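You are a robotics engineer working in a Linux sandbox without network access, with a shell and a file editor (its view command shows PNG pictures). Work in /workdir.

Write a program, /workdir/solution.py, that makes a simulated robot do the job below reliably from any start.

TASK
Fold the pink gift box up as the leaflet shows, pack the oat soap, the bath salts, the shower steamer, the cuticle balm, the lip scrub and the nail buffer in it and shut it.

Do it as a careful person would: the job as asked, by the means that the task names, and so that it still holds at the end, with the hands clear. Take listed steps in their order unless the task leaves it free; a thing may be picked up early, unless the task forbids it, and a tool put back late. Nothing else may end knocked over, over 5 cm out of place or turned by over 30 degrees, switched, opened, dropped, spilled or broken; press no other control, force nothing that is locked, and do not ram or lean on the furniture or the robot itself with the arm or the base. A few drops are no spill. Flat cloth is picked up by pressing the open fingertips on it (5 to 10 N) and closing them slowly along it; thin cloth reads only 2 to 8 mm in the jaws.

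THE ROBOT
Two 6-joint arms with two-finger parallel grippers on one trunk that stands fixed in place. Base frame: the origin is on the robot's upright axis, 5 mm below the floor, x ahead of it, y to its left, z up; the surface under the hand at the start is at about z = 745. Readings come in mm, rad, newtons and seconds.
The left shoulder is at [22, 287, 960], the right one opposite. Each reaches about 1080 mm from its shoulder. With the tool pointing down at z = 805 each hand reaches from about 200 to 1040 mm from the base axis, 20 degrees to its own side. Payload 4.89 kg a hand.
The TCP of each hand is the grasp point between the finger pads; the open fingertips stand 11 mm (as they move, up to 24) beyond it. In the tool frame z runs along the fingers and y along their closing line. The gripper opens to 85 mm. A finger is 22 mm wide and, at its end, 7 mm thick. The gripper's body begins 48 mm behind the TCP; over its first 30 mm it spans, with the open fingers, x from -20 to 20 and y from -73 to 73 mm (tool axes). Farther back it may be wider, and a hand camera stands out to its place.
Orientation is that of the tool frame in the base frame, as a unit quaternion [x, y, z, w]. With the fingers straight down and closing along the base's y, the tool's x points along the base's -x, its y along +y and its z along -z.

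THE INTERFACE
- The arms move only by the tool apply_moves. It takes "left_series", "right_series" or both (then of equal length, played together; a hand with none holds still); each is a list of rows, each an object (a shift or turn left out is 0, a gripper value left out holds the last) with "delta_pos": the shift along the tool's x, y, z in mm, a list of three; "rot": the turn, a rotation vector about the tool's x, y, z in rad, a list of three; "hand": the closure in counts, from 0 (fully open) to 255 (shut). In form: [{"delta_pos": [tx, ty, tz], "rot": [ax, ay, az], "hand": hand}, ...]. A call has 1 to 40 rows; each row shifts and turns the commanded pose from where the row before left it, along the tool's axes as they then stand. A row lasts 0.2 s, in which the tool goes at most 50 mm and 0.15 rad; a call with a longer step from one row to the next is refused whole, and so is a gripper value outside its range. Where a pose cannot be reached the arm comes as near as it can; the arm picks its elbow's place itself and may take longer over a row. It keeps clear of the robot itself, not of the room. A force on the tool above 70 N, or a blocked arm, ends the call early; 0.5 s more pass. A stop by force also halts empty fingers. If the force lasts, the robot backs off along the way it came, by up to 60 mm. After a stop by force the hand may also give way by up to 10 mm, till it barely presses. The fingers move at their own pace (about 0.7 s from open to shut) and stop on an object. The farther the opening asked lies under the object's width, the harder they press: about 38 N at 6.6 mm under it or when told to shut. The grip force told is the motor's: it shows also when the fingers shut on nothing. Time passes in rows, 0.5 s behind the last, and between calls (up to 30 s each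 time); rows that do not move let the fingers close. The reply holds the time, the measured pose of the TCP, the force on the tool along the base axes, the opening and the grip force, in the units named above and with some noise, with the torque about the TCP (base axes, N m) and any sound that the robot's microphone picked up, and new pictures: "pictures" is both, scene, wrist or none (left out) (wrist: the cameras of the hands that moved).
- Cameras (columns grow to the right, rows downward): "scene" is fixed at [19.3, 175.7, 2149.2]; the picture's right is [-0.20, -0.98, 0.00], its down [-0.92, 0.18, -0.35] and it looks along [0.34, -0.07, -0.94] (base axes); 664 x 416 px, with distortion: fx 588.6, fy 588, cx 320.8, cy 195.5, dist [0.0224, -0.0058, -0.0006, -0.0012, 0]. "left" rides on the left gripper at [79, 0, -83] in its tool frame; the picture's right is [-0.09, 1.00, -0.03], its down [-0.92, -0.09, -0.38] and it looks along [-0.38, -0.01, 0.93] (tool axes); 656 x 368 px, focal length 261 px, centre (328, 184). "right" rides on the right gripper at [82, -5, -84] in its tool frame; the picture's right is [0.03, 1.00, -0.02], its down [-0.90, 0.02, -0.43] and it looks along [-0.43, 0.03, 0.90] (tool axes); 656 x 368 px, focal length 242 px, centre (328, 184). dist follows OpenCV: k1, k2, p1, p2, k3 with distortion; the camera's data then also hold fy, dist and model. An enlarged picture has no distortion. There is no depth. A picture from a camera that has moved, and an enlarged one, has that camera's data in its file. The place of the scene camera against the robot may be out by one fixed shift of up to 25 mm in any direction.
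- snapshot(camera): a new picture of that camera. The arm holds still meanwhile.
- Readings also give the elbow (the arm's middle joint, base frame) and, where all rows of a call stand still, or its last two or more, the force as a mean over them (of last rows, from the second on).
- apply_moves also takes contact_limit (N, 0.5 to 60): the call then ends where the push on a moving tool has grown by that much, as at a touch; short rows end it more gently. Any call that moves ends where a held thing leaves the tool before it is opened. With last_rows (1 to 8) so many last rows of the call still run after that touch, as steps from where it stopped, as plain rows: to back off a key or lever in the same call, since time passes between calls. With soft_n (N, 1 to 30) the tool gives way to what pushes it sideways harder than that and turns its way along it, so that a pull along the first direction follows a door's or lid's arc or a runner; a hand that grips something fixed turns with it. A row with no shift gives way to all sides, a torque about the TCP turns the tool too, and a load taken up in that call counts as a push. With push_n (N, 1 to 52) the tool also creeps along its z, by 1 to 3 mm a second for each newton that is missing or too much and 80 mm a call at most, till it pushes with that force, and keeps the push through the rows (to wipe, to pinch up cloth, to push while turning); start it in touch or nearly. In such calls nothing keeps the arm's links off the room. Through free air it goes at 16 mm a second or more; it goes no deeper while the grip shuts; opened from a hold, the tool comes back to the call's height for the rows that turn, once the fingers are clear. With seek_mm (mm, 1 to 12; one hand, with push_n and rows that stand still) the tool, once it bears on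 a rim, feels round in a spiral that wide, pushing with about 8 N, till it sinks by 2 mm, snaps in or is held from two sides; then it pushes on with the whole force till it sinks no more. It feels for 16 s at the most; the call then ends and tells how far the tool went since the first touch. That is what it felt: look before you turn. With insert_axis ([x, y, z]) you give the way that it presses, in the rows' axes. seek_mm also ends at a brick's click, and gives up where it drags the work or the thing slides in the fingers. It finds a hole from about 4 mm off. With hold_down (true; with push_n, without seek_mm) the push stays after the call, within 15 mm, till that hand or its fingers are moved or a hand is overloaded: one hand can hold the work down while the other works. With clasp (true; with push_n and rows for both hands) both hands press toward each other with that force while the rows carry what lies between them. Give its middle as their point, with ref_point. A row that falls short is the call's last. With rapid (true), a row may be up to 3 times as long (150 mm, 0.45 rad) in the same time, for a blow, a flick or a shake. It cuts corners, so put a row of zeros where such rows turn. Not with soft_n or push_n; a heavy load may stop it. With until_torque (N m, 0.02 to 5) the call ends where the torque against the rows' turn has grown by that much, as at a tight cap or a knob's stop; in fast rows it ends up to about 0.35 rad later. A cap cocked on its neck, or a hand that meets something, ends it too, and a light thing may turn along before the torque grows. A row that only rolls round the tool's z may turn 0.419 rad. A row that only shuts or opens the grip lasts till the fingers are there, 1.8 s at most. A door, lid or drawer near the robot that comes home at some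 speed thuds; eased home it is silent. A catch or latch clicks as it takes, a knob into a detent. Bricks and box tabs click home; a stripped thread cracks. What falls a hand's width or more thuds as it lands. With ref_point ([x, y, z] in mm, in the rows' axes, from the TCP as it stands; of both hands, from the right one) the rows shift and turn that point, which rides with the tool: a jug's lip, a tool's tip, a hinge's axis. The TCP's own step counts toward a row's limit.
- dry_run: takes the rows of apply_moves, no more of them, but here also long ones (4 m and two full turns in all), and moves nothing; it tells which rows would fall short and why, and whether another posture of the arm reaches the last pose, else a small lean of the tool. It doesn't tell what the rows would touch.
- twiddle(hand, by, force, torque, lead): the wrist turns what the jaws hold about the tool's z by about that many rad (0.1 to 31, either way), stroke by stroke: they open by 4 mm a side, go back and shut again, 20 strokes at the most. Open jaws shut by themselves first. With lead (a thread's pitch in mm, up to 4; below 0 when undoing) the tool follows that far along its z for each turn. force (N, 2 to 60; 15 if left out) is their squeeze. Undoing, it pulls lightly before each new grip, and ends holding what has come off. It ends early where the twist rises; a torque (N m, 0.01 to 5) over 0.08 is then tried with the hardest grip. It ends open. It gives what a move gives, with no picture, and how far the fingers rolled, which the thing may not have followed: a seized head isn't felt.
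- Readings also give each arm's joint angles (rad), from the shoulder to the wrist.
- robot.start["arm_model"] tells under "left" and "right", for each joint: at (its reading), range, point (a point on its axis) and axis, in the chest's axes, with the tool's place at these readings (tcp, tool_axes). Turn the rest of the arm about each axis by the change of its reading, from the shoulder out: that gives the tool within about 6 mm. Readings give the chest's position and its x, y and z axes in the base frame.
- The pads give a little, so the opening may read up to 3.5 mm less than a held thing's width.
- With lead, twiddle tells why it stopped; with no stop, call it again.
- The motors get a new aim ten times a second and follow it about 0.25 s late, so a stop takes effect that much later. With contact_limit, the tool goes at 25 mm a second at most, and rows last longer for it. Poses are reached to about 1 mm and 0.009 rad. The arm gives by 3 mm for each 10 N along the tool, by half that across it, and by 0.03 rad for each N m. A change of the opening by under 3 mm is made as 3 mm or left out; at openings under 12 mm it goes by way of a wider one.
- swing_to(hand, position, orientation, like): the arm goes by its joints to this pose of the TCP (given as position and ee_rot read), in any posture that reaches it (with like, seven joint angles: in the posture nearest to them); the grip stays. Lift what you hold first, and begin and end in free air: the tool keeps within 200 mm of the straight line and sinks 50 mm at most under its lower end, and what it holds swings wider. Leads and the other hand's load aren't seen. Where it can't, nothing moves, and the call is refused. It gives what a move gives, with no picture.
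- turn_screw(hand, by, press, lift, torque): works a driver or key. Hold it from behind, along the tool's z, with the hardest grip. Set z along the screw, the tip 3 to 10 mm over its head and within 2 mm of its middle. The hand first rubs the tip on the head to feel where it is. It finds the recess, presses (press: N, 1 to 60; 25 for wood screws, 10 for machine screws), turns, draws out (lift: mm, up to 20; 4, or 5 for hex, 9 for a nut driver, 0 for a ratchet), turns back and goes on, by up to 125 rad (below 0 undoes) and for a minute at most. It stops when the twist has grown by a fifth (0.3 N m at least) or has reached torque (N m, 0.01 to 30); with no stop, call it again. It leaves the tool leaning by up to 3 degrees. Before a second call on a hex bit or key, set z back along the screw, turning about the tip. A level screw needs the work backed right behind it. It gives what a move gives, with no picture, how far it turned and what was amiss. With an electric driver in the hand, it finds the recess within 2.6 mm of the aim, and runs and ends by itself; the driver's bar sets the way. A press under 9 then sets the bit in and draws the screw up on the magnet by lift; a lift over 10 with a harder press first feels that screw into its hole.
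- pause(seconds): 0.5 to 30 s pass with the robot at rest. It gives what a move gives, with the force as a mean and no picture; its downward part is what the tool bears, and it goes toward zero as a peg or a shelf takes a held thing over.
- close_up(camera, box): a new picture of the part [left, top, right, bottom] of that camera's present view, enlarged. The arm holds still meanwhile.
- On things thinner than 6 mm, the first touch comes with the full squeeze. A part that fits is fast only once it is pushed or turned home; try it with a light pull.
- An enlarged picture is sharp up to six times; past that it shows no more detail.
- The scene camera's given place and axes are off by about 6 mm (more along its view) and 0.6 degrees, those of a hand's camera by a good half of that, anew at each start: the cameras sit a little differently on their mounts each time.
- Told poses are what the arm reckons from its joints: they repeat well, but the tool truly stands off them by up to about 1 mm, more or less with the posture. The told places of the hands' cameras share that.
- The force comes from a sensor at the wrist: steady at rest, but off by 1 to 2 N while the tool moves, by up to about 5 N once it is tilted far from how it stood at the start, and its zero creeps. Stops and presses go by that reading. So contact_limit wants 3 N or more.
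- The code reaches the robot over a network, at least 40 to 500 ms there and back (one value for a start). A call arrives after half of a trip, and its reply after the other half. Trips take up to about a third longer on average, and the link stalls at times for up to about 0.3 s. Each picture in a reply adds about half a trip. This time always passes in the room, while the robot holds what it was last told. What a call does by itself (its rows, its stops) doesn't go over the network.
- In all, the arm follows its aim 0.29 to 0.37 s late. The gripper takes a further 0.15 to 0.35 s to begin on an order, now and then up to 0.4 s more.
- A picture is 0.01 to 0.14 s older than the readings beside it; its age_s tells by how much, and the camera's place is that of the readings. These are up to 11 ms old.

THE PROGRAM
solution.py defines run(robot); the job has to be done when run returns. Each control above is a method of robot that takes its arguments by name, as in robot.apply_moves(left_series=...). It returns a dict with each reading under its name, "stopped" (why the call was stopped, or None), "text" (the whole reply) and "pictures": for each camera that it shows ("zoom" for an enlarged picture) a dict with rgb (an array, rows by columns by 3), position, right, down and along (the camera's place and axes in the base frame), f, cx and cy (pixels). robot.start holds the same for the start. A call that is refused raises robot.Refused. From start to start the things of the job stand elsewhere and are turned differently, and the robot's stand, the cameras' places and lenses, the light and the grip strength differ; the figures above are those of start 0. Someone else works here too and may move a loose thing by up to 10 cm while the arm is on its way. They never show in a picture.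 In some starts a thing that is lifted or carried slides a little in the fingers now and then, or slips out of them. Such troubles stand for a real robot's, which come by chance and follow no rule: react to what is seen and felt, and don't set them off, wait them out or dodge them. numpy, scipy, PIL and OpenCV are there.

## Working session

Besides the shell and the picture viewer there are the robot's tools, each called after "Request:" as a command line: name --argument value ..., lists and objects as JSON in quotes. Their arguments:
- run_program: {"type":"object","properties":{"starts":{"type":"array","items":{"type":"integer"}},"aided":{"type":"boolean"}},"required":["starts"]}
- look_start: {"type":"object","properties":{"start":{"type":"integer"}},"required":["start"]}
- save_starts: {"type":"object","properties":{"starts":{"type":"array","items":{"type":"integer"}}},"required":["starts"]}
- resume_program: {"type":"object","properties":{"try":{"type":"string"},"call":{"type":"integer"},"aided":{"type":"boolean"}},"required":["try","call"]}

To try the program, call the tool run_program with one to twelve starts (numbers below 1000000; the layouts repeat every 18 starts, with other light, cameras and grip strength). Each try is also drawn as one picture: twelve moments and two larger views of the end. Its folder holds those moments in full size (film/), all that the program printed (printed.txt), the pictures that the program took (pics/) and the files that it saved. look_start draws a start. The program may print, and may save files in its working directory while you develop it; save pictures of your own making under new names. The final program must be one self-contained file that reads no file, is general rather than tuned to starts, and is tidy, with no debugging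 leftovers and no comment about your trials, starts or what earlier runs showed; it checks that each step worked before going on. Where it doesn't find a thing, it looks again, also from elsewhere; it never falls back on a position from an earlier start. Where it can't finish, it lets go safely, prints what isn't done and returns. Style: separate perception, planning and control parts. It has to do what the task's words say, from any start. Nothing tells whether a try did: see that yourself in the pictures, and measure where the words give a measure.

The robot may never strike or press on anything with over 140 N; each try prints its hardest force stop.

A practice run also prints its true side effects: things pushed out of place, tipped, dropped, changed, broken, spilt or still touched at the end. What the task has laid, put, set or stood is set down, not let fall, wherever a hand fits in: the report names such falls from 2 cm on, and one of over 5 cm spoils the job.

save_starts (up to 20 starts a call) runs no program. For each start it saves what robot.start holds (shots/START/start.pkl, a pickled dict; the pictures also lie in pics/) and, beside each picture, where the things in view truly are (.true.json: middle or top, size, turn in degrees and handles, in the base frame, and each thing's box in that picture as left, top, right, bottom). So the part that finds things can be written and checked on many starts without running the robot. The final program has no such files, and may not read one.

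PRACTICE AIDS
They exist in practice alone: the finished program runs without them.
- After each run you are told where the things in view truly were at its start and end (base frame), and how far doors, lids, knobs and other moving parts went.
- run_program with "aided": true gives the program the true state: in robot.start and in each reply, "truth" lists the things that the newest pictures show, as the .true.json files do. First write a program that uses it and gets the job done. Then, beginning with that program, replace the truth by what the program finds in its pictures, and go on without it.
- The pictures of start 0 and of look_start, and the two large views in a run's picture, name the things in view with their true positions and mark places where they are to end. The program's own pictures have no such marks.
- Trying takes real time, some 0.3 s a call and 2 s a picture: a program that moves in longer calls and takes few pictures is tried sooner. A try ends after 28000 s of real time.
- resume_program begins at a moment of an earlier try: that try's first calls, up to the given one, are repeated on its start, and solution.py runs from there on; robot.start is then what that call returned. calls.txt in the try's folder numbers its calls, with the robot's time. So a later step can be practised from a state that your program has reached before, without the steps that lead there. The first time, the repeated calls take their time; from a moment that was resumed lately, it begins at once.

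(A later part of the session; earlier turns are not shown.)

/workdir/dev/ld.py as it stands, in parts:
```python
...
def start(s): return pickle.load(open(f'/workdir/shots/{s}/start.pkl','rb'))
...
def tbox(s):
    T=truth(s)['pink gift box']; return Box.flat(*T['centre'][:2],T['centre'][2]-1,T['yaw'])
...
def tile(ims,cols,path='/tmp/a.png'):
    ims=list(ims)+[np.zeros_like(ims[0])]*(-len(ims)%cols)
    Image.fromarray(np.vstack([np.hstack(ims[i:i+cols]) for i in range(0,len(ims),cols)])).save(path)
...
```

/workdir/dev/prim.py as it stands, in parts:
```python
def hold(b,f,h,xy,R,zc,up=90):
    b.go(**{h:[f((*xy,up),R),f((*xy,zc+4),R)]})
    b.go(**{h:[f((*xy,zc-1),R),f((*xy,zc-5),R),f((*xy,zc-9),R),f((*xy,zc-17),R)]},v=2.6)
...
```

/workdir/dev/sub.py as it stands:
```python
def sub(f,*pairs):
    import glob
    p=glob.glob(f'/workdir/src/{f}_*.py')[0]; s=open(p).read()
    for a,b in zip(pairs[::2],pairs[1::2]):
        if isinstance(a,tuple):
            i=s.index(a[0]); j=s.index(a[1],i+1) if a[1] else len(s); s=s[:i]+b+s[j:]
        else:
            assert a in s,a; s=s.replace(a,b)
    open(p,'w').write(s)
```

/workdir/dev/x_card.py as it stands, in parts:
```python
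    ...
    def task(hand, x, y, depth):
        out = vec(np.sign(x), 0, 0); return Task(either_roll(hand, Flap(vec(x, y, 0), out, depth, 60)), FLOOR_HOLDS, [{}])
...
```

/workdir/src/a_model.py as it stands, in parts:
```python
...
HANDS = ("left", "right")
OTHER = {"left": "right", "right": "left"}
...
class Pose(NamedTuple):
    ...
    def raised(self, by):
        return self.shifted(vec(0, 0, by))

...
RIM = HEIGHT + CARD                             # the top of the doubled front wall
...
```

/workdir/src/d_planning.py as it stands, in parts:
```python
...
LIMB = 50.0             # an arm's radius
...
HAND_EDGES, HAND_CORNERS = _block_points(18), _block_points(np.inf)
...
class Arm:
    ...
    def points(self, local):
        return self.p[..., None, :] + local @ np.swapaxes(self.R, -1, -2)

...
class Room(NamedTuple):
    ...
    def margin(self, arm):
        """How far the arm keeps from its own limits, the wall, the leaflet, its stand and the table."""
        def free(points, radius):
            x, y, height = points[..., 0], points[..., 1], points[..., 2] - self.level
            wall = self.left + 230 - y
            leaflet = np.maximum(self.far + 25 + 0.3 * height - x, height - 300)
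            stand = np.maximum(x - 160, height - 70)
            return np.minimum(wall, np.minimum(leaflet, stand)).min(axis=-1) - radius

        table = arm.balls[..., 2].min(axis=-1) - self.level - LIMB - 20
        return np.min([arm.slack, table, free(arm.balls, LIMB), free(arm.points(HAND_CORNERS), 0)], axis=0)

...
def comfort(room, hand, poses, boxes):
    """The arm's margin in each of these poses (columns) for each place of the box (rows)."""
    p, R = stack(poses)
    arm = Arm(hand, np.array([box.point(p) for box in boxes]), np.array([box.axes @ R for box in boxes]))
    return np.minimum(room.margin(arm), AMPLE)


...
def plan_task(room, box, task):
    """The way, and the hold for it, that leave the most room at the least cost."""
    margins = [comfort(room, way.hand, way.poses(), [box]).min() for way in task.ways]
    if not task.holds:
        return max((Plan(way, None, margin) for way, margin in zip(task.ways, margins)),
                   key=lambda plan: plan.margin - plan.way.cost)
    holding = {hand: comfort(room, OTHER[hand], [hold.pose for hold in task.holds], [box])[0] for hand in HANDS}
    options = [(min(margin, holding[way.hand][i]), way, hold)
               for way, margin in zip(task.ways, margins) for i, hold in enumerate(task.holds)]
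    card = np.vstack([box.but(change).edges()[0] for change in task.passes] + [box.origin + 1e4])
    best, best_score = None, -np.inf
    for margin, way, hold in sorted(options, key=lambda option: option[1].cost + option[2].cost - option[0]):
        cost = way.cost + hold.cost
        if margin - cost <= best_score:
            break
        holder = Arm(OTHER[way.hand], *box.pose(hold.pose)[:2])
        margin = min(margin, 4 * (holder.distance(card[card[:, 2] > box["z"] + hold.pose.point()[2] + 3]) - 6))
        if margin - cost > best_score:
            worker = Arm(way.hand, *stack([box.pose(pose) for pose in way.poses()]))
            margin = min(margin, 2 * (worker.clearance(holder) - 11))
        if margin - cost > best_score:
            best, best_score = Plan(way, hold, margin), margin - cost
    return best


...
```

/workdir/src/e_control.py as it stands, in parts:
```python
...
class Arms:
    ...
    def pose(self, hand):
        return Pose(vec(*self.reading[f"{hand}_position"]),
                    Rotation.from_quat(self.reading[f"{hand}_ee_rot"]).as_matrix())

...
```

```bash
cd /workdir && cat src/c_motions.py; cat dev/fakeall.sh; cat dev/mk.py
```

```text
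# =============================================================== planning: motions
# Each motion is a set of tool poses in the box's frame; poses() lists the ones
# that decide about reach and room, beginning with the one it starts from.

class Probe:
    """The shut fingertips feel for the middle of the floor."""

    @staticmethod
    def at(z):
        return tool((0, 0, z), rz(0), gap=0)

    def poses(self):
        return [self.at(25), self.at(0)]


class Flap(NamedTuple):
    """The side of the shut fingers lifts a flap by friction on its edge and lays it over."""
    hinge: np.ndarray
    outward: np.ndarray
    depth: float
    end: float
    force, dwell = 9.5, 1
    stages = (0, 4, 14, 28)

    def at(self, out, z):
        rotation = rz(bearing(-self.outward)) @ ry(0.5)
        return tool(self.hinge + out * self.outward + (0, 0, z), rotation, (-FINGER, 0, TIP), 0)

    def on_edge(self, push, angle, z):
        return self.at((self.depth - push) * cos(angle), (self.depth - push) * sin(angle) + z)

    def folding(self):
        radius, half = self.depth - FINGER, CARD / 2
        under = [self.on_edge(-2, 0, 0.7), self.on_edge(3, 0, 1), self.on_edge(3, 0, 2)]
        up = [self.on_edge(3, a, -3 - 0.03 * a) for a in range(15, 56, 10)]
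        over = [self.at(radius * cos(a) + half * sin(a), radius * sin(a) + half * (1 - cos(a)))
                for a in np.linspace(75, self.end, 6)]
        return under + up + over

    def leaving(self):
        radius = self.depth - FINGER
        return [self.at(-radius / 2, radius), self.at(10, self.depth + 12)]

    def poses(self):
        return [self.on_edge(-9, 0, 70), self.on_edge(-12, 0, 0), self.folding()[-1], *self.leaving()]


class FrontLift(NamedTuple):
    """The side of the shut fingers lifts the front panels by friction on their side edge."""
    outward: np.ndarray
    end: float
    force, dwell = 8.5, 6

    @property
    def stages(self):
        return [a for a in (0, 4, 12, 22, 36, 56, 76) if a < self.end] + [self.end]

    def on_edge(self, push, angle, z):
        sx = self.outward[0]
        point = (sx * (92 - push), -HALF_Y - 88 * cos(angle), 88 * sin(angle) + z)
        return tool(point, rz(-3.5 * sx) @ ry(-0.5 * sx), (sx * FINGER, 7, TIP), 0)

    def poses(self):
        return [self.on_edge(-9, 0, 75)] + [self.on_edge(-12, a, 0) for a in (0, self.end / 2, self.end)]


class Fork(NamedTuple):
    """The barely open fingers straddle an ear and turn it about its upright crease."""
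    sx: int
    sy: int
    start: float

    def at(self, angle, gap):
        along = vec(-self.sx * sin(angle), self.sy * cos(angle), 0)
        return tool(vec(self.sx * HALF_X, self.sy * 87, 25) + 50 * along, rz(bearing(-self.sx * along)), gap=gap)

    def turning(self, start, end):
        return [self.at(a, 5) for a in np.linspace(start, end, 2 + int(abs(end - start) / 18))]

    def poses(self):
        return [self.at(self.start, 50).raised(55), self.at(self.start, 50), *self.turning(self.start, OVERFOLD),
                self.at(90, 20).raised(55)]


class Pinch(NamedTuple):
    """The fingers take a standing side wall by its faces."""
    sx: int
    y: float
    tilt: float = 0.0
    tipping: float = 0.0

    def at(self, gap):
        return tool((self.sx * HALF_X, self.y, 18 + 0.14 * abs(self.tilt)), rx(self.tilt) @ rz(-90), gap=gap)

    def tipped(self):
        """The tray rolls back over the crease of the back wall, which slides in under it."""
        grip, crease = self.at(0), vec(0, HALF_Y, CARD / 2)
        return [Pose(crease + rx(-a) @ (grip.p - crease) + (0, -2 * HALF_Y * (1 - cos(a)), min(a / 10, CARD)),
                     rx(-a) @ grip.R, 0) for a in np.arange(0, self.tipping + 1, 8)]

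    def poses(self):
        return [self.at(36).raised(65), *self.tipped()]


class Roll:
    """The fingers raise the front wall, press its top flat and pinch the inner wall in."""

    @staticmethod
    def at(y, z, tilt, gap=0, finger=1):
        return tool((0, y - HALF_Y, z), rx(tilt), (0, finger * gap / 2, tip_reach(gap)), gap)

    def on_top(self, angle, press):
        out = CARD / 2 - press + 7 * sin(max(0, 35 - angle))
        return self.at(15 * sin(angle) - out * cos(angle), 52.5 + 15 * cos(angle) + out * sin(angle),
                       min(55, 90 - angle))

    def raising(self):
        arc = [self.at(-radius * cos(a), radius * sin(a), tilt)
               for a, radius, tilt in ((30, 87, 45), (45, 85, 55), (60, 78, 55), (75, 72, 55))]
        return [self.at(-115, 60, 45), self.at(-108, 28, 45), self.at(-85, 26, 45), *arc, self.on_top(0, 0)]

    def rolling(self):
        flat = [self.on_top(a, press) for a, press in ((20, 1), (35, 2), (55, 3), (72, 4), (90, 4))]
        down = [self.at(y, z, tilt, gap, -1) for y, z, tilt, gap in
                ((-5, 40, 10, 36), (-1.5, 30, 5, 32), (-1.5, 18, 0, 28), (-1.5, 9, 0, 26))]
        pinch = [self.at(-1.5, z, 0, gap, -1) for z, gap in ((11, 21), (13, 16), (15, 12), (16, 5), (13, 5))]
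        return [flat] + [[pose] for pose in (self.at(32, 52.5, -3, 42), *down, *pinch)]

    def leaving(self, z):
        return self.at(-8, z, 0, 20, -1)

    def latching(self):
        return self.at(6.5, RIM, 0)

    def poses(self):
        return [self.at(-115, 100, 45), *self.raising()[1::2], *[leg[-1] for leg in self.rolling()[:6]]]


class Shut(NamedTuple):
    """One hand swings the lid over while the other's fingertip guides the tuck flap in."""
    start: float

    @staticmethod
    def at(y, z, tilt=25):
        return tool((0, y, z), rx(-tilt) @ rz(-90), (-FINGER, 0, TIP), 0)

    @staticmethod
    def guide(tilt, press=0):
        return tool((0, -HALF_Y - CARD / 2 + press * tilt / 120, RIM - press), rx(tilt) @ rz(90), (1, 0, TIP), 0)

    def raising(self):
        if self.start > 30:
            return [self.on_lid(self.start - 15).raised(30), self.on_lid(self.start - 15)]
        arc = [self.at(HALF_Y + 205 * cos(a), 205 * sin(a)) for a in (12, 25, 40, 60, 80, 90)]
        return [self.at(350, 140), self.at(350, 12), self.at(300, 12), *arc]

    def swinging(self):
        return [self.on_lid(a) for a in (10, 20, 30, 40, 50, 58) if a > self.start - 15]

    def tucking(self):
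        """The lid's angles, and how far the guiding finger leans at each."""
        return [(a, tilt) for a, tilt in ((60, 20), (63, 12), (68, 10), (73, 14), (78, 26)) if a > self.start - 15]

    def on_lid(self, angle):
        return self.at(HALF_Y - 125 * sin(angle) + cos(angle), HEIGHT + 125 * cos(angle) + sin(angle),
                       min(38, 25 + angle / 4))

    def poses(self):
        return self.raising() + self.swinging()[1::2]


ROWS = {-27: ("oat soap", "bath salts", "cuticle balm"), 31: ("nail buffer", "shower steamer", "lip scrub")}
ROW_END = 80.0          # beyond this the lid's wings come down
GRIP_HEIGHT = 7.0       # of the fingertips, over a thing's foot


class Carry(NamedTuple):
    """The hand, leaning about its closing line, sets things down in the tray."""
    tilt: float

    def at(self, foot, yaw, gap):
        return tool(foot + vec(0, 0, GRIP_HEIGHT), rz(yaw) @ ry(-self.tilt), (0, 0, tip_reach(gap)), gap)

    def poses(self):
        return [self.at(vec(x, y, 0), 0, 45) for x in (-60, 60) for y in ROWS]

cd /workdir; (python3 dev/fake.py 0 1 2 3 4 5 6 7 8 > /tmp/o1 2>&1 &  python3 dev/fake.py 9 10 11 12 13 14 15 16 17 > /tmp/o2 2>&1; wait); cat /tmp/o1 /tmp/o2 | uniq | sed -E 's/(Flap|Fork|Pinch|FrontLift|Roll|Shut):([lr]f?)(20|1[0-9]) /\2 /g; s/[a-z]+(6[5-9]|7[0-9])\/0 //g; s/Pinch\[/[/g'
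"""mk.py [final] | [until=N] [from=RUN:STEP[:CALL]]"""
import sys,glob,pickle,base64
A=dict((a.split('=')+[1])[:2] for a in sys.argv[1:])
s='\n'.join(open(f).read().rstrip('\n')+'\n\n' for f in sorted(glob.glob('/workdir/src/[a-y]_*.py'))).rstrip('\n')+'\n'
def loadall(p):
    o=[]
    with open(p,'rb') as f:
        try:
            while 1: o.append(pickle.load(f))
        except EOFError: return o
if 'final' not in A:
    z=open('/workdir/src/z_dev.py').read(); st=None
    if 'from' in A:
        r,k,*c=A['from'].split(':'); S=loadall(f'/workdir/runs/{r}/states.pkl')
        S=[x for x in S if (x['n']==int(c[0]) if c else x['step']==int(k))][0]; S['step']=int(k); print('call',S['n'])
        st=base64.b64encode(pickle.dumps(S)).decode()
    s+=z.replace('STATE = None; UNTIL = 99',f"STATE = {st!r}; UNTIL = {A.get('until',99)}")
    if 'only' in A: s=s.replace('ONLY = None',f"ONLY = [{A['only']}]")
    if 'extra' in A: s+=open(A['extra']).read()
open('/workdir/solution.py','w').write(s); compile(s,'s','exec')
```

```bash
cd /workdir && cat dev/fake.py && cat dev/why.py && cat src/z_dev.py
```

```text
exec(open('/workdir/dev/ld.py').read())
PLACE=('x','y','yaw'); V='-v' in sys.argv
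class FakeRobot:
    Refused=KeyError
    def __init__(s,n): s.start=start(n)
class FArms(Arms):
    job=None; worst={}; rows=0
    def move(s,paths,step=45,swing=8.4,rest=0,limit=None):
        tr=waypoints(s.aim,paths,step,swing); s.rows+=len(next(iter(tr.values())))+3+rest
        for h,t in tr.items():
            a=Arm(h,*stack(t)); o=s.aim[OTHER[h]]
            for k,v in (('room',s.job.room.margin(a).min()),('clear',a.clearance(Arm(OTHER[h],o.p,o.R)) if len(tr)==1 else 99)):
                s.worst[k]=min(s.worst.get(k,99),v)
                if V and v<3:
                    O=Arm(OTHER[h],o.p,o.R); As=[Arm(h,q.p,q.R) for q in t]
                    i=int(np.argmin([s.job.room.margin(x) if k=='room' else x.clearance(O) for x in As])); x=As[i]
                    D=np.linalg.norm(x.balls[:,None]-O.balls,axis=-1)
                    s.job.out.append(f"  {k} {v:.0f} {h} row{i}/{len(t)} p{x.p.round()} yaw{x.yaw:.0f} slack{x.slack:.0f} other{o.p.round()} limbs{D.min()-100:.0f}{np.unravel_index(D.argmin(),D.shape)[0]},{np.unravel_index(D.argmin(),D.shape)[1]} hh{x.distance(O.points(HAND_EDGES)):.0f} hb{x.distance(O.balls[1:])-50:.0f} bh{O.distance(x.balls[1:])-50:.0f}")
        for h,t in tr.items(): s.aim[h]=t[-1]
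        return False
class FJob(Job):
    def __init__(s,n):
        Job.__init__(s,FakeRobot(n)); s.arms=FArms(FakeRobot(n)); s.arms.job=s; s.arms.clicks=1; s.out=[]
        s.box=tbox(n); T=truth(n)
        s.things={k:Thing(k,vec(*T[k]['centre'][:2],T[k]['foot_top_z'][1]),T[k]['yaw']+90,1,1) for k in KINDS if k in T}
        s.room=Room.around(s.box)._replace(things=np.array([t.top for t in s.things.values()]))
        s.room=s.room._replace(far=max(s.room.far,FOOT[n%18]-35))
        for h in HANDS: s.arms.aim[h]=s.room.rest(h)
    def inspect(s,y=0,**k):
        s.park('right')
        s.travel('left',viewpoint(s.room,'left',s.box.point((0,y,0)),320))
    def confirm(s,h,**k): pass
    def look_for(s,n): pass
    def hold_down(s,hand,hold):
        hand.move(hold.pose)
        if hold.pose.point()[1] > HALF_Y: s.box = s.box.but(LID_FLAT)
    def perform(s,task,work,check=False):
        p=plan_task(s.room,s.box,task); place=getattr(work,'keywords',{}).get('place')
        def w(hand,m):
            hand.move(*m.poses())
            if place: hand.box=place; hand.move(*m.poses()[::-1])
        Job.perform(s,task,w,check)
        W=s.arms.worst; t=f"{type(p.way.motion).__name__}{'' if not place else [round(place[k]-s.box[k]) for k in PLACE]}:{p.way.hand[0]}{'f'*p.way.flipped}{p.margin:.0f}"
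        if V and p.hold: t+=f" hold{np.round(p.hold.pose.point()[:2]).tolist()} to{bearing(-p.hold.pose.R[:,2]):.0f}/{np.degrees(np.arccos(-p.hold.pose.R[2,2])):.0f} cam{bearing(p.hold.pose.R[:,0]):.0f}"
        if min(W.values())<min(p.margin-3,5): t+=f"(r{W['room']:.0f} c{W['clear']:.0f})"
        s.out.append(t); W.clear()
    def pack_thing(s,name):
        t=s.transfer(name); s.out.append(f"{name.split()[1]}{t.score:.0f}/{np.degrees(np.arccos(-t.put.R[2,2])):.0f}")
        s.travel('right',t.pick.raised(60)); s.travel('right',t.put.raised(60))
        th=s.things[name]; s.things[name]=th._replace(top=s.box.point(next_slot(s.packed,th)+(0,0,22)),yaw=s.box['yaw'])
FOOT=json.load(open('/workdir/dev/foot.json'))
if __name__=='__main__':
  for n in [int(a) for a in sys.argv[1:] if a!='-v'] or range(18):
    t=time.time(); j=FJob(n)
    try:
        for name,f in j.steps()[1:]: f()
    except Failure as e: j.out.append(f'FAIL {e}')
    print(n,('\n' if V else ' ').join(j.out).replace(', ',','),f'{time.time()-t:.0f}s rows={j.arms.rows}',flush=True)
__name__='x'; exec(open('/workdir/dev/fake.py').read())
def why(room,box,task):
    print(' box',[round(box[k]) for k in PLACE],'spacing',room.spacing(box))
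    for way in task.ways:
        W=Arm(way.hand,*stack([box.pose(p) for p in way.poses()])); m=room.margin(W)
        o=f"  {way.hand}{' f'*way.flipped} c{way.cost:.0f} room{m.min():.0f}@{m.argmin()} slack{W.slack.min():.0f}"
        if task.holds and m.min()>-40:
            H=comfort(room,OTHER[way.hand],[h.pose for h in task.holds],[box])[0]
            C=np.array([W.clearance(Arm(OTHER[way.hand],*box.pose(h.pose)[:2])) if x>0 else -99 for h,x in zip(task.holds,H)])
            o+=f" holds ok {(H>0).sum()} best clear {C.max():.0f}"
        print(o)
P=FJob.perform
def perform(s,task,work,check=False):
    p=plan_task(s.room,s.box,task)
    if p.margin<0: print(type(p.way.motion).__name__,p.margin); why(s.room,s.box,task)
    P(s,task,work,check)
FJob.perform=perform
for n in map(int,sys.argv[1:]):
    print('layout',n); j=FJob(n)
    try:
        for name,f in j.steps()[1:]: f()
    except Failure as e: print('FAIL',e)


# ---------------------------------------------------------------- dev only
import pickle, base64, traceback, builtins
from PIL import Image
np.set_printoptions(suppress=True, precision=1, linewidth=200)
PLACE = ("x", "y", "yaw")
STATE = None; UNTIL = 99
ONLY = None
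class Spy:
    def __init__(s, r): s.r = r; s.start = r.start; s.Refused = r.Refused; s.n = 0; s.T = {}; s.t = 0; s.N = {}
    def __getattr__(s, name):
        def f(**k):
            s.n += 1; o = getattr(s.r, name)(**k); s.t = o.get('time', s.t)
            if o.get('pictures'):
                for t in o.get('truth') or []:
                    key = t['name'].replace('pink gift ', '').replace('box ', ''); s.T[key] = t; s.N[key] = s.n
            if o.get('stopped') and 'as was asked' not in o['stopped']: log('  STOP', o['stopped'][:150])
            for l in o['text'].split('\n'):
                if l.startswith('heard') or (name == 'apply_moves' and not re.match(r'(time|head pan|left_|right_|\w+ joints allow|chest|stop|$)', l)): log('  TXT', l[:200])
            return o
        return f
def log(*a):
    with open('log.txt', 'a') as f: builtins.print(f'{SPY.n}@{SPY.t:.0f}', *a, file=f)
def print(*a): log(*a)
NAMES = {k: k.replace('near', 'left').replace('far', 'right') for k in PANELS}
NAMES.update({'near wall': 'left side', 'far wall': 'right side', 'near wing': 'left lid wing', 'far wing': 'right lid wing', 'tuck flap': 'lid flap'})
def tplace():
    T = {k: t for k, t in SPY.T.items() if SPY.N[k] >= SPY.n - 1}
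    L = {'left side': (-95.7, 0), 'right side': (95.7, 0), 'front wall': (0, -89.7), 'back wall': (0, 89.7)}
    P = [L[k] for k in L if k in T]; W = [T[k]['pivot'][:2] for k in L if k in T]
    if 'box' in T: P += [(0, 0)]; W += [T['box']['centre'][:2]]
    if len(P) < 2: return None
    P = np.array(P) @ (1, 1j); W = np.array(W) @ (1, 1j)
    q = np.sum((W - W.mean()) * np.conj(P - P.mean())); q /= abs(q); c = W.mean() - q * P.mean()
    return vec(c.real, c.imag, np.degrees(np.angle(q)))
def compare(box):
    t = tplace(); e = vec(*[box[k] for k in PLACE])
    o = f"at{e.round().astype(int).tolist()}" + ('' if t is None else f" err{(e - t).round(1).tolist()}")
    for k in PANELS:
        tv = SPY.T.get(NAMES[k], {}).get('now') if SPY.N.get(NAMES[k], -9) >= SPY.n - 1 else None
        if (abs(box[k]) > 1.5 or abs(tv or 0) > 1.5) and not (abs(box[k] - 90) < 1.5 and abs((90 if tv is None else tv) - 90) < 2.5):
            o += f" {''.join(w[0] for w in k.split())}{'g' * ('wing' in k)}={box[k]:.0f}" + ('' if tv is None else f'/{tv:.0f}')
    return o.replace(', ', ',')
def hook(name, after=None, before=None, owner=None):
    f = getattr(owner, name) if owner else globals()[name]
    def g(*a, **k):
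        if before: before(*a, **k)
        r = f(*a, **k)
        if after: after(r, *a, **k)
        return r
    setattr(owner, name, g) if owner else globals().__setitem__(name, g)
def state(j): return dict(box=dict(j.box), mounts=j.mounts, room=tuple(j.room), things={k: tuple(t) for k, t in j.things.items()}, clicks=j.arms.clicks, n=SPY.n)
def keep(name, o):
    with open(name + '.pkl', 'ab') as f: pickle.dump(o, f)
hook('locate', lambda r, v, b, s: (log(f'look {r.points} {r.share:.2f}', compare(r.box)), keep('looks', dict(n=SPY.n, box=dict(b), sought=s, fit=dict(r.box), mounts=JOB.mounts, T={k: t for k, t in SPY.T.items() if SPY.N[k] == SPY.n}))))
hook('confirm', lambda r, j, h, **k: log(f'  confirm {LAST[0].points} {LAST[0].share:.2f}', compare(LAST[0].box).split(' ')[1:2]), owner=Bench)
LAST = [None]
hook('fit_outline', lambda r, *a: LAST.__setitem__(0, r))
hook('follow_edge', lambda r, h, m, p, z: log(f'  lift {r} push{p:.1f} z{z:.1f}'))
def trace(r, h, *poses, **k):
    with open('trace.txt', 'a') as f: builtins.print(SPY.n, h.name[0], poses[-1].point().round(1), 'off', h.beyond(poses[-1]), 'F', h.force(), 'O', h.arms.force(OTHER[h.name]) @ h.box.axes, 'g', h.arms.gap(h.name), file=f)
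hook('move', trace, owner=Hand)
hook('find_things', lambda r, *a: log('  things', ' '.join(f"{k.split()[1]}:{t.score:.2f}" + (f"{(t.top[:2] - SPY.T[k]['centre'][:2]).round().astype(int).tolist()}" if k in SPY.T else '') for k, t in r.items()).replace(', ', ',')))
hook('press', lambda r, h, p, f: log(f'  press {h.force().round()}'), owner=Hand)
hook('touch', lambda r, h, p, s: log(f'  touch {h.name} {r:.1f}'), owner=Hand)
def _plan(j, task, work, check=False):
    p = plan_task(j.room, j.box, task); h = p.hold and p.hold.pose
    keep('states', dict(state(j), step=None))
    log(f"{type(p.way.motion).__name__} {p.way.hand}{' flip' * p.way.flipped} m{p.margin:.0f}" + (f" hold{h.point()[:2].round()} to{bearing(-h.R[:, 2]):.0f}/{np.degrees(np.arccos(-h.R[2, 2])):.0f} cam{bearing(h.R[:, 0]):.0f}" if h else ''))
hook('perform', before=_plan, owner=Bench)
hook('survey', lambda r, j: log('survey', compare(j.box), f"z{j.box['z']:.1f}", SPY.T.get('box', {}).get('centre'), j.mounts, f"far{j.room.far - j.box['x']:.0f}"), owner=Bench)
_run, _steps = run, Job.steps
def steps(j):
    global JOB; JOB = j; first = 0
    if STATE:
        s = pickle.loads(base64.b64decode(STATE)); first = s['step']; SPY.n = s['n']
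        j.box, j.mounts, j.room, j.things, j.arms.clicks = Box(s['box']), s['mounts'], Room(*s['room']), {k: Thing(*t) for k, t in s['things'].items()}, s['clicks']
    def one(i, f):
        log(f'STEP {i}'); keep('states', dict(state(j), step=i)); f()
    return [(n, partial(one, i, f)) for i, (n, f) in enumerate(_steps(j))][first:UNTIL] if not ONLY else [(n, partial(one, i, f)) for i, (n, f) in enumerate(_steps(j)) if i in ONLY]
Job.steps = steps
def run(robot):
    global SPY; SPY = Spy(robot)
    try: _run(SPY)
    except Exception: log(traceback.format_exc()[-900:])
    builtins.print([l[:90] for l in open('log.txt') if 'setback' in l or 'not done' in l or 'Error' in l][:4])
```

```bash
cd /workdir && python3 - <<'E'
exec(open('dev/sub.py').read())
sub('d', "        return np.min([arm.slack, table, free(arm.balls, LIMB), free(arm.points(HAND_CORNERS), 0)], axis=0)",
"""        reach = np.minimum(arm.slack, 10 * arm.slack)       # unlike the other bounds, it has nothing to spare
        return np.min([reach, table, free(arm.balls, LIMB), free(arm.points(HAND_CORNERS), 0)], axis=0)""",
"""    holding = {hand: comfort(room, OTHER[hand], [hold.pose for hold in task.holds], [box])[0] for hand in HANDS}
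""","""    holding = {hand: np.min([comfort(room, OTHER[hand], [hold.pose.raised(z) for hold in task.holds], [box])[0]
                             for z in (0, 2 * RIM)], axis=0) for hand in HANDS}
""")
E
bash dev/fakeall.sh
```

```text
0 l lf r l r l l r l l [-40,0,0]:l20 r lf l l l 6s rows=1727
1 l lf r r r l l r l l [-40,-40,0]:l20 r lf l l l 4s rows=1651
2 l [-40,0,8]:l20 lf l r r l l r l l [0,-80,0]:l20 r lf l l scrub70/12 salts54/0 Shut:l20(r-18 c61) 5s rows=1730
3 l lf r r r l l r l l r lf l l steamer69/12 l 5s rows=1666
4 l [-20,0,-24]:l20 lf r r r l l r l l r lf [20,0,-8]:l20 l l salts58/0 Shut:l6 8s rows=1702
5 l lf r r r l l r l l [-40,0,0]:l20 r lf l l Shut:l20(r1 c53) 5s rows=1695
6 l [-20,0,0]:l20 lf r r r l l r l l [60,-80,8]:l20 r lf l l l 5s rows=1634
7 lf [80,0,-8]:l20 l r r r l l r l l [0,0,8]:l20 r lf [0,-40,-24]:l20 l l buffer62/12 l 8s rows=1745
8 r Flap:rf-3 r r r l l r l l [-40,-40,0]:l20 r lf [20,0,-8]:l20 l l l 10s rows=1708
9 l [-40,0,-8]:l20 lf r r r l l r l l [0,-40,0]:l20 r lf l l l 5s rows=1702
10 l [-40,0,0]:l20 lf r r r l l r l l [-20,-40,8]:l20 r lf l l scrub70/12 l 5s rows=1734
11 r [-20,0,0]:l20 rf r l r l l r l [60,-40,8]:l20 Fork:l8 [0,0,8]:l20 r lf [20,40,-16]:l20 l l l 12s rows=1847
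12 r [-60,-40,-24]:l20 lf r r r l l r l l r lf l l buffer70/12 balm64/24 Shut:l-7 6s rows=1648
13 l [-60,-40,8]:l20 lf l r r l l [20,-40,-16]:l20 r l l [20,-40,24]:l20 l lf [40,0,8]:l20 Flap:l-19 [20,-40,0]:l20 Flap:l7(r3 c35) soap46/24 balm67/24 salts70/12 buffer-82/24 scrub67/24 steamer70/12 [-20,0,-24]:l20(r-239 c73) l 8s rows=1919
14 rf [0,0,8]:l20 r r l r l l r l [20,-80,0]:l20 l [0,40,8]:l20 r lf [-20,40,-24]:l20 Flap:l1 l salts62/12 l 30s rows=1830
15 l [20,0,0]:l20 lf r r r l l r l l r lf [40,0,-24]:l20 l l Shut:l4 10s rows=1669
16 l lf r r r l l r l l r lf Flap:r6 l l 10s rows=1586
17 r lf l r r l l r l [60,-40,0]:l20 l r lf [20,40,-16]:l20 l l l 14s rows=1756
```

```bash
cd /workdir && cat dev/near_edge.py; cat dev/ld.py; ls runs/068*; ls shots | head -30
```

```text
def near_edge(views, box):
    """The table's edge toward the robot, as its x abreast of the box and its skew."""
    xs, ys = np.meshgrid(np.arange(-400.0, -60), np.arange(-300.0, 450, 8))
    skews, scores = np.arange(-20, 20.1, 0.5), []
    for skew in skews:
        grid, total, count = box.origin + np.dstack([xs - ys * sin(skew) / cos(skew), ys, 0 * xs]), 0, 20
        for view in views:
            pixels = view.project(grid)
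            shade = np.log(sample(view.rgb, pixels) / view.table + 0.04)
            usable = sample(~view.pink, pixels) > 0.99
            usable = usable[:, 4:] & usable[:, :-4] & (shade[:, 4:].max(axis=-1) > -1)
            step = np.linalg.norm(shade[:, 4:] - shade[:, :-4], axis=-1)
            total, count = total + (usable * step / (step + 0.15)).sum(axis=0), count + usable.sum(axis=0)
        scores.append(total / count)
    row, column = np.unravel_index(np.argmax(scores), np.shape(scores))
    return box["x"] + xs[0, column + 2], skews[row], np.max(scores)


import pickle,json,glob,time,sys
from PIL import Image
for f in sorted(glob.glob('/workdir/src/[a-y]_*.py')): exec(compile(open(f).read(),f,'exec'))
np.set_printoptions(suppress=True,precision=1,linewidth=200)
def start(s): return pickle.load(open(f'/workdir/shots/{s}/start.pkl','rb'))
def truth(s):
    T={}
    for c in ('scene','left','right'):
        d=json.load(open(f'/workdir/shots/{s}/pics/000_{c}.true.json')); T.update({t['name']:t for t in (d if isinstance(d,list) else d['things'])})
    return T
def tbox(s):
    T=truth(s)['pink gift box']; return Box.flat(*T['centre'][:2],T['centre'][2]-1,T['yaw'])
def pic(path):
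    p=json.load(open(path[:-4]+'.json')); p['rgb']=np.array(Image.open(path).convert('RGB')); return p
def overlay(v,box,k=2):
    im=cv2.resize(v.rgb.astype(np.uint8),None,fx=k,fy=k,interpolation=cv2.INTER_CUBIC)
    for q in v.project(box.edges()[0]):
        if abs(q).max()<2000: cv2.circle(im,tuple(np.round((q+.5)*k-.5).astype(int).tolist()),1,(0,0,255),-1)
    return im
def loadall(p):
    o=[]
    with open(p,'rb') as f:
        try:
            while 1: o.append(pickle.load(f))
        except EOFError: return o
def snaps(run):
    """call number -> picture file"""
    calls=[int(l.split()[0]) for l in open(f'/workdir/runs/{run}/calls.txt') if 'snapshot' in l]
    fs=[f for f in sorted(glob.glob(f'/workdir/runs/{run}/pics/*.png'),key=lambda f:int(f.split('/')[-1].split('_')[0])) if '/000_' not in f]
    return dict(zip(calls[::-1],fs[::-1]))
def tile(ims,cols,path='/tmp/a.png'):
    ims=list(ims)+[np.zeros_like(ims[0])]*(-len(ims)%cols)
    Image.fromarray(np.vstack([np.hstack(ims[i:i+cols]) for i in range(0,len(ims),cols)])).save(path)
def getview(run,n,mounts,box):
    f=snaps(run)[n]; h='left' if 'left' in f else 'right'; return View(h,pic(f),mounts[h],box)
def marks(v,box,k=1.5):
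    im=cv2.resize(v.rgb.astype(np.uint8),None,fx=k,fy=k,interpolation=cv2.INTER_CUBIC)
    cs,_=cv2.findContours(cv2.resize(v.silhouette(box.faces()),None,fx=k,fy=k),cv2.RETR_LIST,cv2.CHAIN_APPROX_NONE); cv2.drawContours(im,cs,-1,(0,0,255),1)
    for q in match_outline(v,box,4).pixels: cv2.circle(im,tuple(np.round((q+.5)*k-.5).astype(int).tolist()),2,(0,255,0),-1)
    return im
def evid(v,k=1.5): return cv2.resize(np.dstack([(v.evidence*110+128).astype(np.uint8)]*3),None,fx=k,fy=k)
runs/068_start104:
calls.txt
film
film.png
log.txt
looks.pkl
pics
printed.txt
solution.py
states.pkl
trace.txt

runs/068_start108:
calls.txt
film
film.png
log.txt
looks.pkl
pics
printed.txt
solution.py
states.pkl
trace.txt

runs/068_start31:
calls.txt
film
film.png
log.txt
looks.pkl
pics
printed.txt
solution.py
states.pkl
trace.txt
0
1
10
100
101
1013
104
105
106
107
108
109
11
111
112
12
13
14
15
16
17
18
19
2
25
3
31
4
43
49
```

```bash
cd /workdir && cat src/b_perception.py
```

```text
# ====================================================================== perception

class View:
    """A picture from a hand's camera, with that camera's place."""

    def __init__(self, hand, picture, mount, box):
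        self.hand = hand
        self.f, self.middle = picture["f"], vec(picture["cx"] - 0.5, picture["cy"] - 0.5)
        self.told = vec(*picture["position"]), np.column_stack([picture[k] for k in ("right", "down", "along")])
        self.correct(mount)
        self.rgb = cv2.GaussianBlur(np.asarray(picture["rgb"], np.float32), (0, 0), 0.8)
        red, green, blue = np.moveaxis(np.log(self.rgb + 6), -1, 0)
        pinkness = red + 0.5 * blue - 1.5 * green
        beside = self.silhouette(box.faces()) == 0
        beside |= beside.mean() < 0.02
        white = np.percentile(self.rgb[beside, 1], 90)
        lit = beside & (self.rgb[..., 1] > 0.6 * white)
        table = np.percentile(pinkness[lit], 30, method="nearest")
        self.table = np.median(self.rgb[lit & (abs(pinkness - table) < 0.05)], axis=0)
        self.dark = self.rgb.max(axis=-1) < 0.33 * np.percentile(self.rgb[..., 1], 90)
        card = np.percentile(pinkness[~self.dark], 95)
        self.pink = (pinkness > table + np.clip((card - table) / 2, 0.07, 0.16)) & ~self.dark
        self.excess = self.rgb @ (vec(1, -1.5, 0.5) / self.table).astype(np.float32)
        self.evidence = np.where(self.dark, 0, np.where(self.pink, 1, -1)).astype(np.float32)

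    def correct(self, mount):
        """Allow for the camera's turn and shift on its mount."""
        position, axes = self.told
        self.position, self.axes = position + axes @ mount[3:], axes @ turn(mount[:3])

    def project(self, points):
        q = (points - self.position) @ self.axes
        return self.middle + self.f * q[..., :2] / np.maximum(q[..., 2:], 10)

    def shadow(self, points, z):
        """Where the lines of sight through the points meet the level z."""
        rays = points - self.position
        return self.position + rays * (z - self.position[2]) / np.minimum(rays[..., 2:], -1e-3)

    def on_level(self, pixels, z):
        rays = np.column_stack([(pixels - self.middle) / self.f, np.ones(len(pixels))])
        return self.shadow(self.position + rays @ self.axes.T, z)

    def silhouette(self, faces):
        return fill(self.rgb.shape[:2], [self.project(face) for face in faces])


def fill(shape, polygons):
    mask = np.zeros(shape, np.uint8)
    for polygon in polygons:
        cv2.fillPoly(mask, [np.round(polygon * 16).astype(np.int32)], 1, shift=4)
    return mask


def sample(image, pixels, outside=0.0):
    """The image's values at these (column, row) places."""
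    at = np.asarray(pixels, np.float32)
    grid = at if at.ndim == 3 else at[:, None]
    values = cv2.remap(np.asarray(image, np.float32), grid, None, cv2.INTER_LINEAR, borderValue=(outside,) * 3)
    return values if at.ndim == 3 else values[:, 0]


def level_grid(middle, z, radius, step):
    """Points on a level, with x along the columns and y along the rows."""
    x, y = np.meshgrid(*[np.arange(-radius, radius + step / 2, step)] * 2)
    return np.stack([x + middle[0], y + middle[1], np.full_like(x, z)], axis=-1)


def search_box(view, box, radius, turns):
    """The place within that radius and those turns where the box covers the pink best."""
    step, size = 5.0, 460
    evidence = sample(view.evidence, view.project(level_grid(box.origin, box["z"], radius + size, step)))
    best, found = -np.inf, box
    for by in turns:
        turned = box.but({"yaw": box["yaw"] + by})
        shadows = [(view.shadow(face, box["z"]) - box.origin + size)[:, :2] / step for face in turned.faces()]
        inside = fill((int(2 * size / step) + 1,) * 2, shadows).astype(np.float32)
        template = 2 * inside - cv2.dilate(inside, np.ones((11, 11)))
        _, score, _, at = cv2.minMaxLoc(cv2.matchTemplate(evidence, template, cv2.TM_CCORR))
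        if score > best:
            best, found = score, turned.but(zip("xy", box.origin[:2] + vec(*at) * step - radius))
    return found


def search_fold(view, box, name, low, high):
    """The fold of one panel, between those angles, with which the box covers the pink best."""
    def score(angle):
        mask = view.silhouette(box.but({name: angle}).faces())
        return view.evidence[mask > 0].sum() - 0.3 * abs(angle - box[name])

    return box.but({name: max(np.arange(low, high + 1, 2.0), key=score)})


class Match(NamedTuple):
    """Points of the box's outline and the pink edge that a view shows at each."""
    view: View
    index: np.ndarray
    pixels: np.ndarray
    normals: np.ndarray
    expected: int

    def errors(self, points):
        return np.sum((self.view.project(points[self.index]) - self.pixels) * self.normals, axis=1)


def match_outline(view, box, reach):
    """Look for the pink's edge within `reach` pixels of each point on the box's silhouette."""
    points, directions = box.edges()
    pixels = view.project(points)
    normals = (view.project(points + directions) - pixels) @ [[0, 1], [-1, 0]]
    normals /= np.maximum(np.linalg.norm(normals, axis=1, keepdims=True), 1e-6)
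    mask = view.silhouette(box.faces())
    normals[sample(mask, pixels + 3 * normals) > 0.5] *= -1
    outer = pixels[:, None] + normals[:, None] * vec(2, 4, 6)[:, None]
    index = np.flatnonzero((sample(mask | view.dark, outer, 1).max(axis=1) < 0.3)
                           & (sample(mask & ~view.dark, pixels - 3 * normals) > 0.7))
    if len(index) == 0:
        return Match(view, index, pixels[index], normals[index], 0)
    pixels, normals = pixels[index], normals[index]
    offsets = np.arange(-reach, reach + 0.1, 0.5)

    def across(image, shift):
        return sample(image, pixels[:, None] + normals[:, None] * (offsets + shift)[:, None])

    drop = across(view.excess, -1) - across(view.excess, 1)
    edge = (across(view.evidence, -2.5) > 0.5) & (across(view.evidence, 3) < -0.5) & (drop > 0.015)
    peak = np.argmax(np.where(edge, drop * (1 - 0.5 * abs(offsets) / reach), 0), axis=1)
    weights = np.maximum(drop, 1e-6) ** 2 * (abs(offsets - offsets[peak, None]) <= 1.5)
    found = pixels + normals * (weights @ offsets / weights.sum(axis=1))[:, None]
    good = edge.any(axis=1)
    return Match(view, index[good], found[good], normals[good], len(index))


class Fit(NamedTuple):
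    box: Box
    mounts: dict
    points: int
    share: float

    @property
    def good(self):
        return self.points >= 40 and self.share >= 0.6


MOUNT_SPREAD = vec(0.4, 0.4, 0.4, 4, 4, 4)


def fit_outline(views, box, spreads, mounts=None):
    """Fit the figures named in `spreads` to the views, and the cameras' mounts if given."""
    names, hands = list(spreads), list(mounts or ())
    prior = np.concatenate([[box[name] for name in names], np.zeros(6 * len(hands))])
    spread = np.concatenate([list(spreads.values())] + [MOUNT_SPREAD] * len(hands))
    values = np.concatenate([prior[:len(names)]] + [mounts[hand] for hand in hands])

    def unpack(v):
        fitted = dict(zip(hands, v[len(names):].reshape(-1, 6)))
        for view in views:
            if view.hand in fitted:
                view.correct(fitted[view.hand])
        return box.but(zip(names, v)), fitted

    def errors(v, matches):
        points = unpack(v)[0].edges()[0]
        return np.concatenate([match.errors(points) for match in matches])

    def residuals(v, matches):
        e = errors(v, matches)
        return np.concatenate([np.sign(e) * np.sqrt(np.log1p(e ** 2)), (v - prior) / spread])

    for reach in (14, 8, 4):
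        matches = [match_outline(view, unpack(values)[0], reach) for view in views]
        values = least_squares(residuals, values, args=(matches,), x_scale=spread, max_nfev=15).x
    near = int(np.sum(abs(errors(values, matches)) < 2))
    return Fit(*unpack(values), near, near / max(1, sum(match.expected for match in matches)))


def locate(view, box, sought):
    """Fit the box's place and folds to a view from above; `sought` gives ranges for uncertain folds."""
    def fit_from(guess):
        spreads = {name: 6 if "ear" in name else 1.5 for name in guess.loose()}
        spreads.update(dict.fromkeys(sought, 12), x=10, y=10, yaw=3)
        guess = fit_outline([view], guess, spreads).box
        for name, (low, high) in sought.items():
            guess = search_fold(view, guess.but({name: box[name]}), name, low, high)
        return fit_outline([view], guess, spreads)

    fit = fit_from(box)
    if fit.share < 0.85:
        fit = max(fit, fit_from(search_box(view, box, 130, range(-40, 41, 2))), key=lambda f: f.share)
    return fit


def free_depth(views, box):
    """The x up to which the table is free behind the blank: the leaflet's pink drawings stand there."""
    own = max(face[:, 0].max() for face in box.faces())
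    nearest = own + 170
    for view in views:
        rows, columns = np.nonzero(cv2.erode(view.pink.astype(np.uint8), np.ones((3, 3))))
        x, y, _ = view.on_level(np.column_stack([columns, rows]), box["z"] + 15).T
        x = np.sort(x[(x > own + 10) & (abs(y - box["y"]) < 300)])
        if len(x) > 20:
            nearest = min(nearest, x[20])
    return max(own, nearest - 45)


class TopView:
    """A view redrawn as from straight above, at the level of the things' tops."""
    STEP = 1.5

    def __init__(self, view, middle, z, radius):
        grid = level_grid(middle, z, radius, self.STEP)
        self.corner = grid[0, 0]
        pixels = view.project(grid)
        self.seen = cv2.erode(sample(np.ones_like(view.evidence), pixels), np.ones((7, 7))) > 0.99
        self.shade = np.log(sample(view.rgb / view.table, pixels) + 0.04)
        dx, dy = (cv2.Sobel(self.shade, -1, i, 1 - i) for i in (1, 0))
        self.tensor = np.dstack([(a * b).sum(axis=-1) * self.seen for a, b in ((dx, dx), (dx, dy), (dy, dy))])

    def cells(self, points):
        return (points - self.corner)[..., :2] / self.STEP

    @staticmethod
    def edge(tensor, normals):
        """From 0 to 1: how plainly the picture changes across, and not along, an outline."""
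        x, y = normals[..., 0], normals[..., 1]
        across = tensor[..., 0] * x * x + 2 * tensor[..., 1] * x * y + tensor[..., 2] * y * y
        strength = np.sqrt(np.maximum(4 * across - 3 * (tensor[..., 0] + tensor[..., 2]), 0))
        return strength / (strength + 0.8)

    def likeness(self, kind, faint):
        """From 0 to 1: how well each cell's colour suits the kind, counting from that share of its depth."""
        chroma = self.shade[..., [0, 2]] - self.shade[..., [1]]
        full = np.linalg.norm(kind.colour)
        along, aside = np.moveaxis(chroma @ rz(bearing(vec(*kind.colour)))[:2, :2], -1, 0)
        hue = np.exp(-(aside / (0.09 + 0.24 * abs(along))) ** 2)
        depth = np.clip((along / full - faint) / (0.5 - faint), 0, 1) * np.clip((1.6 * full + 0.2 - along) / 0.12, 0, 1)
        light = np.clip((self.shade.max(axis=-1) + 0.5) / 0.4, 0, 1)
        return (hue * depth * light * self.seen).astype(np.float32)

    def glare(self):
        return np.clip((self.shade.min(axis=-1) - 0.12) / 0.15, 0, 1)


def spot_thing(tops, name, trust):
    """For each cell, how well a thing of that name fits there at its best turn, and that turn.

    Its top has sharp edges all round and the right colour or a glare, and that colour ends there.
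    Any colour counts for as much as `trust`.
    """
    def patch(outline):
        return fill((65, 65), [outline[:, :2] / step + 32]).astype(np.float32)

    def mean_over(image, kernel):
        return cv2.filter2D(image, -1, kernel / kernel.sum())

    kind, step = KINDS[name], TopView.STEP
    yaws = vec(0) if kind.round else np.arange(0, 90 if kind.width == kind.length else 180, 10.0)
    scores, counts = 0, 0
    for top in tops:
        pale = np.maximum(top.likeness(kind, 0), np.maximum(0.5 * top.glare(), trust))
        deep, edges, layers = top.likeness(kind, 0.38), {}, []
        for yaw in yaws:
            points, normals = Thing(name, np.zeros(3), yaw, 1, 0).rim()
            runs = np.zeros((4,) + pale.shape, np.float32)
            for i, (cell, normal) in enumerate(zip(np.round(points / step).astype(int), normals)):
                key = round(bearing(normal)) % 180
                if key not in edges:
                    edges[key] = cv2.dilate(top.edge(top.tensor, normal).astype(np.float32), np.ones((3, 3)))
                runs[i // 8] += np.roll(edges[key], (-cell[1], -cell[0]), (0, 1)) / 8
            colour = mean_over(pale, patch(points))
            around = mean_over(deep, patch(points + 14 * normals) - patch(points + 6 * normals))
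            layers.append(runs.prod(axis=0) ** 0.25 * colour * np.clip(1.2 - 2 * around, 0, 1))
        whole = cv2.erode(top.seen.astype(np.uint8), np.ones((31, 31)))
        scores, counts = scores + np.array(layers) * whole, counts + whole
    scores = scores / np.maximum(counts, 1)
    return scores.max(axis=0), yaws[scores.argmax(axis=0)]


def refine_thing(tops, thing):
    """Climb to the place, turn and size at which the top's rim lies on the sharpest edges."""
    def sharpness(t):
        points, normals = t.rim()
        return sum(top.edge(sample(top.tensor, top.cells(points)), normals).sum() for top in tops)

    for size in (2, 2, 1, 1, 1, 0.5, 0.5):
        changes = size * np.vstack([np.zeros(4), np.eye(4), -np.eye(4)])
        thing = max((thing._replace(top=thing.top + (dx, dy, 0), yaw=thing.yaw + 2 * by,
                                    scale=np.clip(thing.scale + 0.03 * grow, 0.88, 1.12))
                     for dx, dy, by, grow in changes), key=sharpness)
    return thing


def find_things(views, names, middle, level, radius, trust=0.0):
    """The things of these names that lie on that level, within `radius` of `middle`."""
    z = level + np.mean([KINDS[name].height for name in names])
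    tops = [TopView(view, middle, z, radius + 40) for view in views]
    grid = level_grid(middle, z, radius + 40, TopView.STEP)
    free = np.linalg.norm(grid[..., :2] - middle[:2], axis=-1) <= radius
    maps, found = {name: spot_thing(tops, name, trust) for name in names}, {}
    while maps:
        name = max(maps, key=lambda n: (maps[n][0] * free).max())
        scores, yaws = maps.pop(name)
        cell = np.unravel_index((scores * free).argmax(), free.shape)
        if scores[cell] * free[cell] < (0.2 if trust else 0.3):
            break
        found[name] = refine_thing(tops, Thing(name, grid[cell], yaws[cell], 1.0, scores[cell]))
        free &= np.linalg.norm(grid - grid[cell], axis=-1) > 28
    return found
```

```bash
cd /workdir && python3 - <<'E'
exec(open('dev/ld.py').read())
ims=[]
for s in (13,12):
    p=start(s)['pictures']['scene']; b=tbox(s)
    pos=np.array(p['position']); A=np.column_stack([p[k] for k in ('right','down','along')])
    xs,ys=np.meshgrid(np.arange(1250,350,-1.5),np.arange(800,-400,-1.5),indexing='ij')
    P=np.dstack([xs,ys,0*xs+b['z']]); q=(P-pos)@A; px=np.array([p['cx'],p['cy']])+p['f']*q[...,:2]/q[...,2:]
    im=cv2.remap(np.array(p['rgb']),px.astype(np.float32),None,cv2.INTER_CUBIC)
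    for x in range(400,1250,100):
        r=int((1250-x)/1.5); cv2.line(im,(0,r),(30,r),(255,0,0),1); cv2.putText(im,str(x),(32,r+4),0,0.4,(255,0,0))
    ims.append(im)
tile(ims,2)
E
```

```text
(no output)
```

View /tmp/a.png

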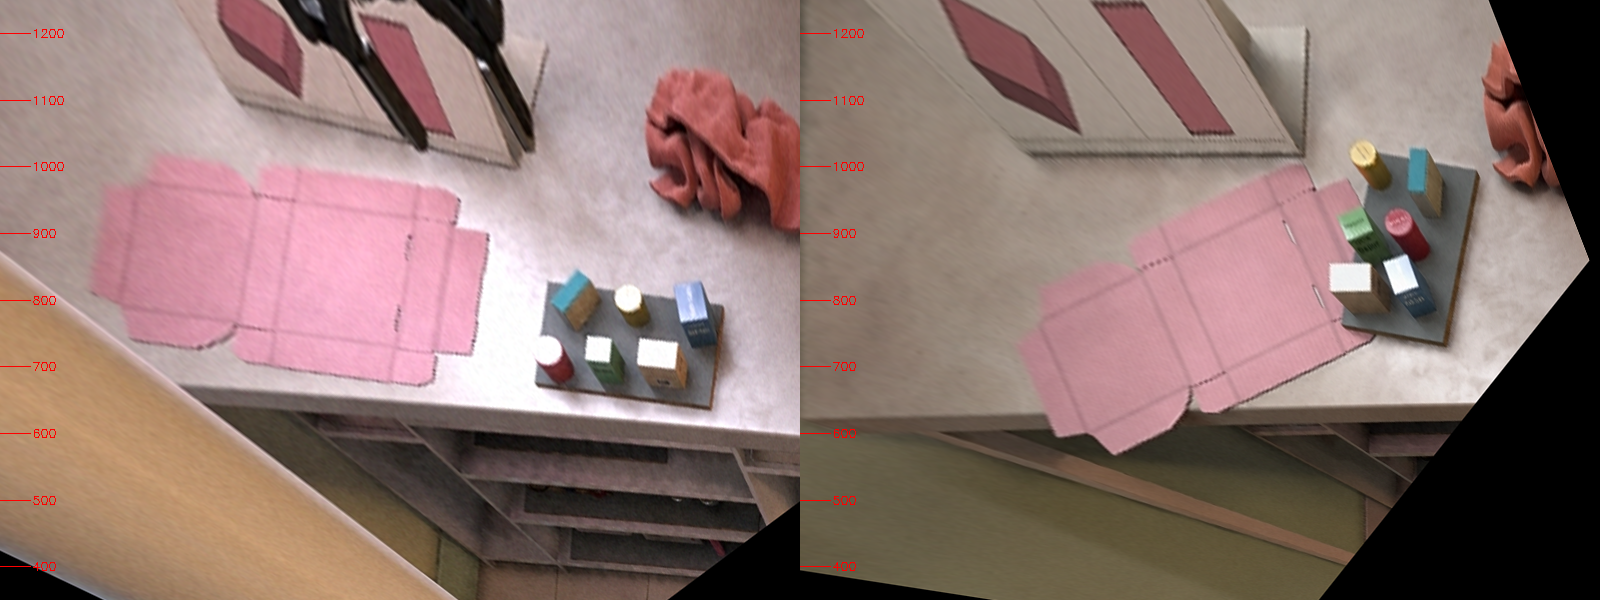

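```bash
cd /workdir && python3 dev/why.py 13 | head -40; ls runs | tail -40 | tr '\n' ' '; cat dev/things_eval.py | head -30
```

```text
layout 13
Flap -19.16412283377005
 box [860, 141, 16] spacing [ 38.6 138.6   3.6   9.3]
  left c0 room105@0 slack264 holds ok 29 best clear 16
  left f c4 room-76@2 slack-8
  left c3 room105@0 slack243 holds ok 29 best clear 0
  left f c7 room17@2 slack17 holds ok 29 best clear 0
  right c8 room-873@2 slack-87
  right f c12 room-873@2 slack-87
054_start6 054_start9 055_start6 055_start9 056_start24 056_start6 057_start24 058_start24 059_start24 060_start13 060_start24 061_start24 062_start24 063_start24 064_start100 064_start101 064_start104 064_start105 064_start106 064_start107 064_start108 064_start109 064_start111 064_start112 066_start101 066_start108 067_start100 067_start104 067_start105 067_start106 067_start107 067_start109 067_start111 067_start112 068_start104 068_start108 068_start31 069_start8 070_start11 070_start8 exec(open('/workdir/dev/ld.py').read())
for s in map(int,sys.argv[1:]):
    r=f'064_start{s}'; st=loadall(f'runs/{r}/states.pkl')[-1]; box=Box(st['box']); T=truth(s)
    S=[n for n in sorted(snaps(r)) if n>=23]
    for a,b in zip(S[::2],S[1::2]):
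        views=[getview(r,n,st['mounts'],box) for n in (a,b)]
        t=time.time()
        F=find_things(views,list(KINDS),box.origin+(40,-400,0),box['z']+BOARD,330,0.15)
        print(s,a,' '.join(f"{k.split()[1]}:{t.score:.2f}"+(f"{e.round().astype(int).tolist()}" if k in T and abs(e:=t.top[:2]-T[k]['centre'][:2]).max()>3.5 else '') for k,t in F.items()),f'{time.time()-t:.1f}s')
```

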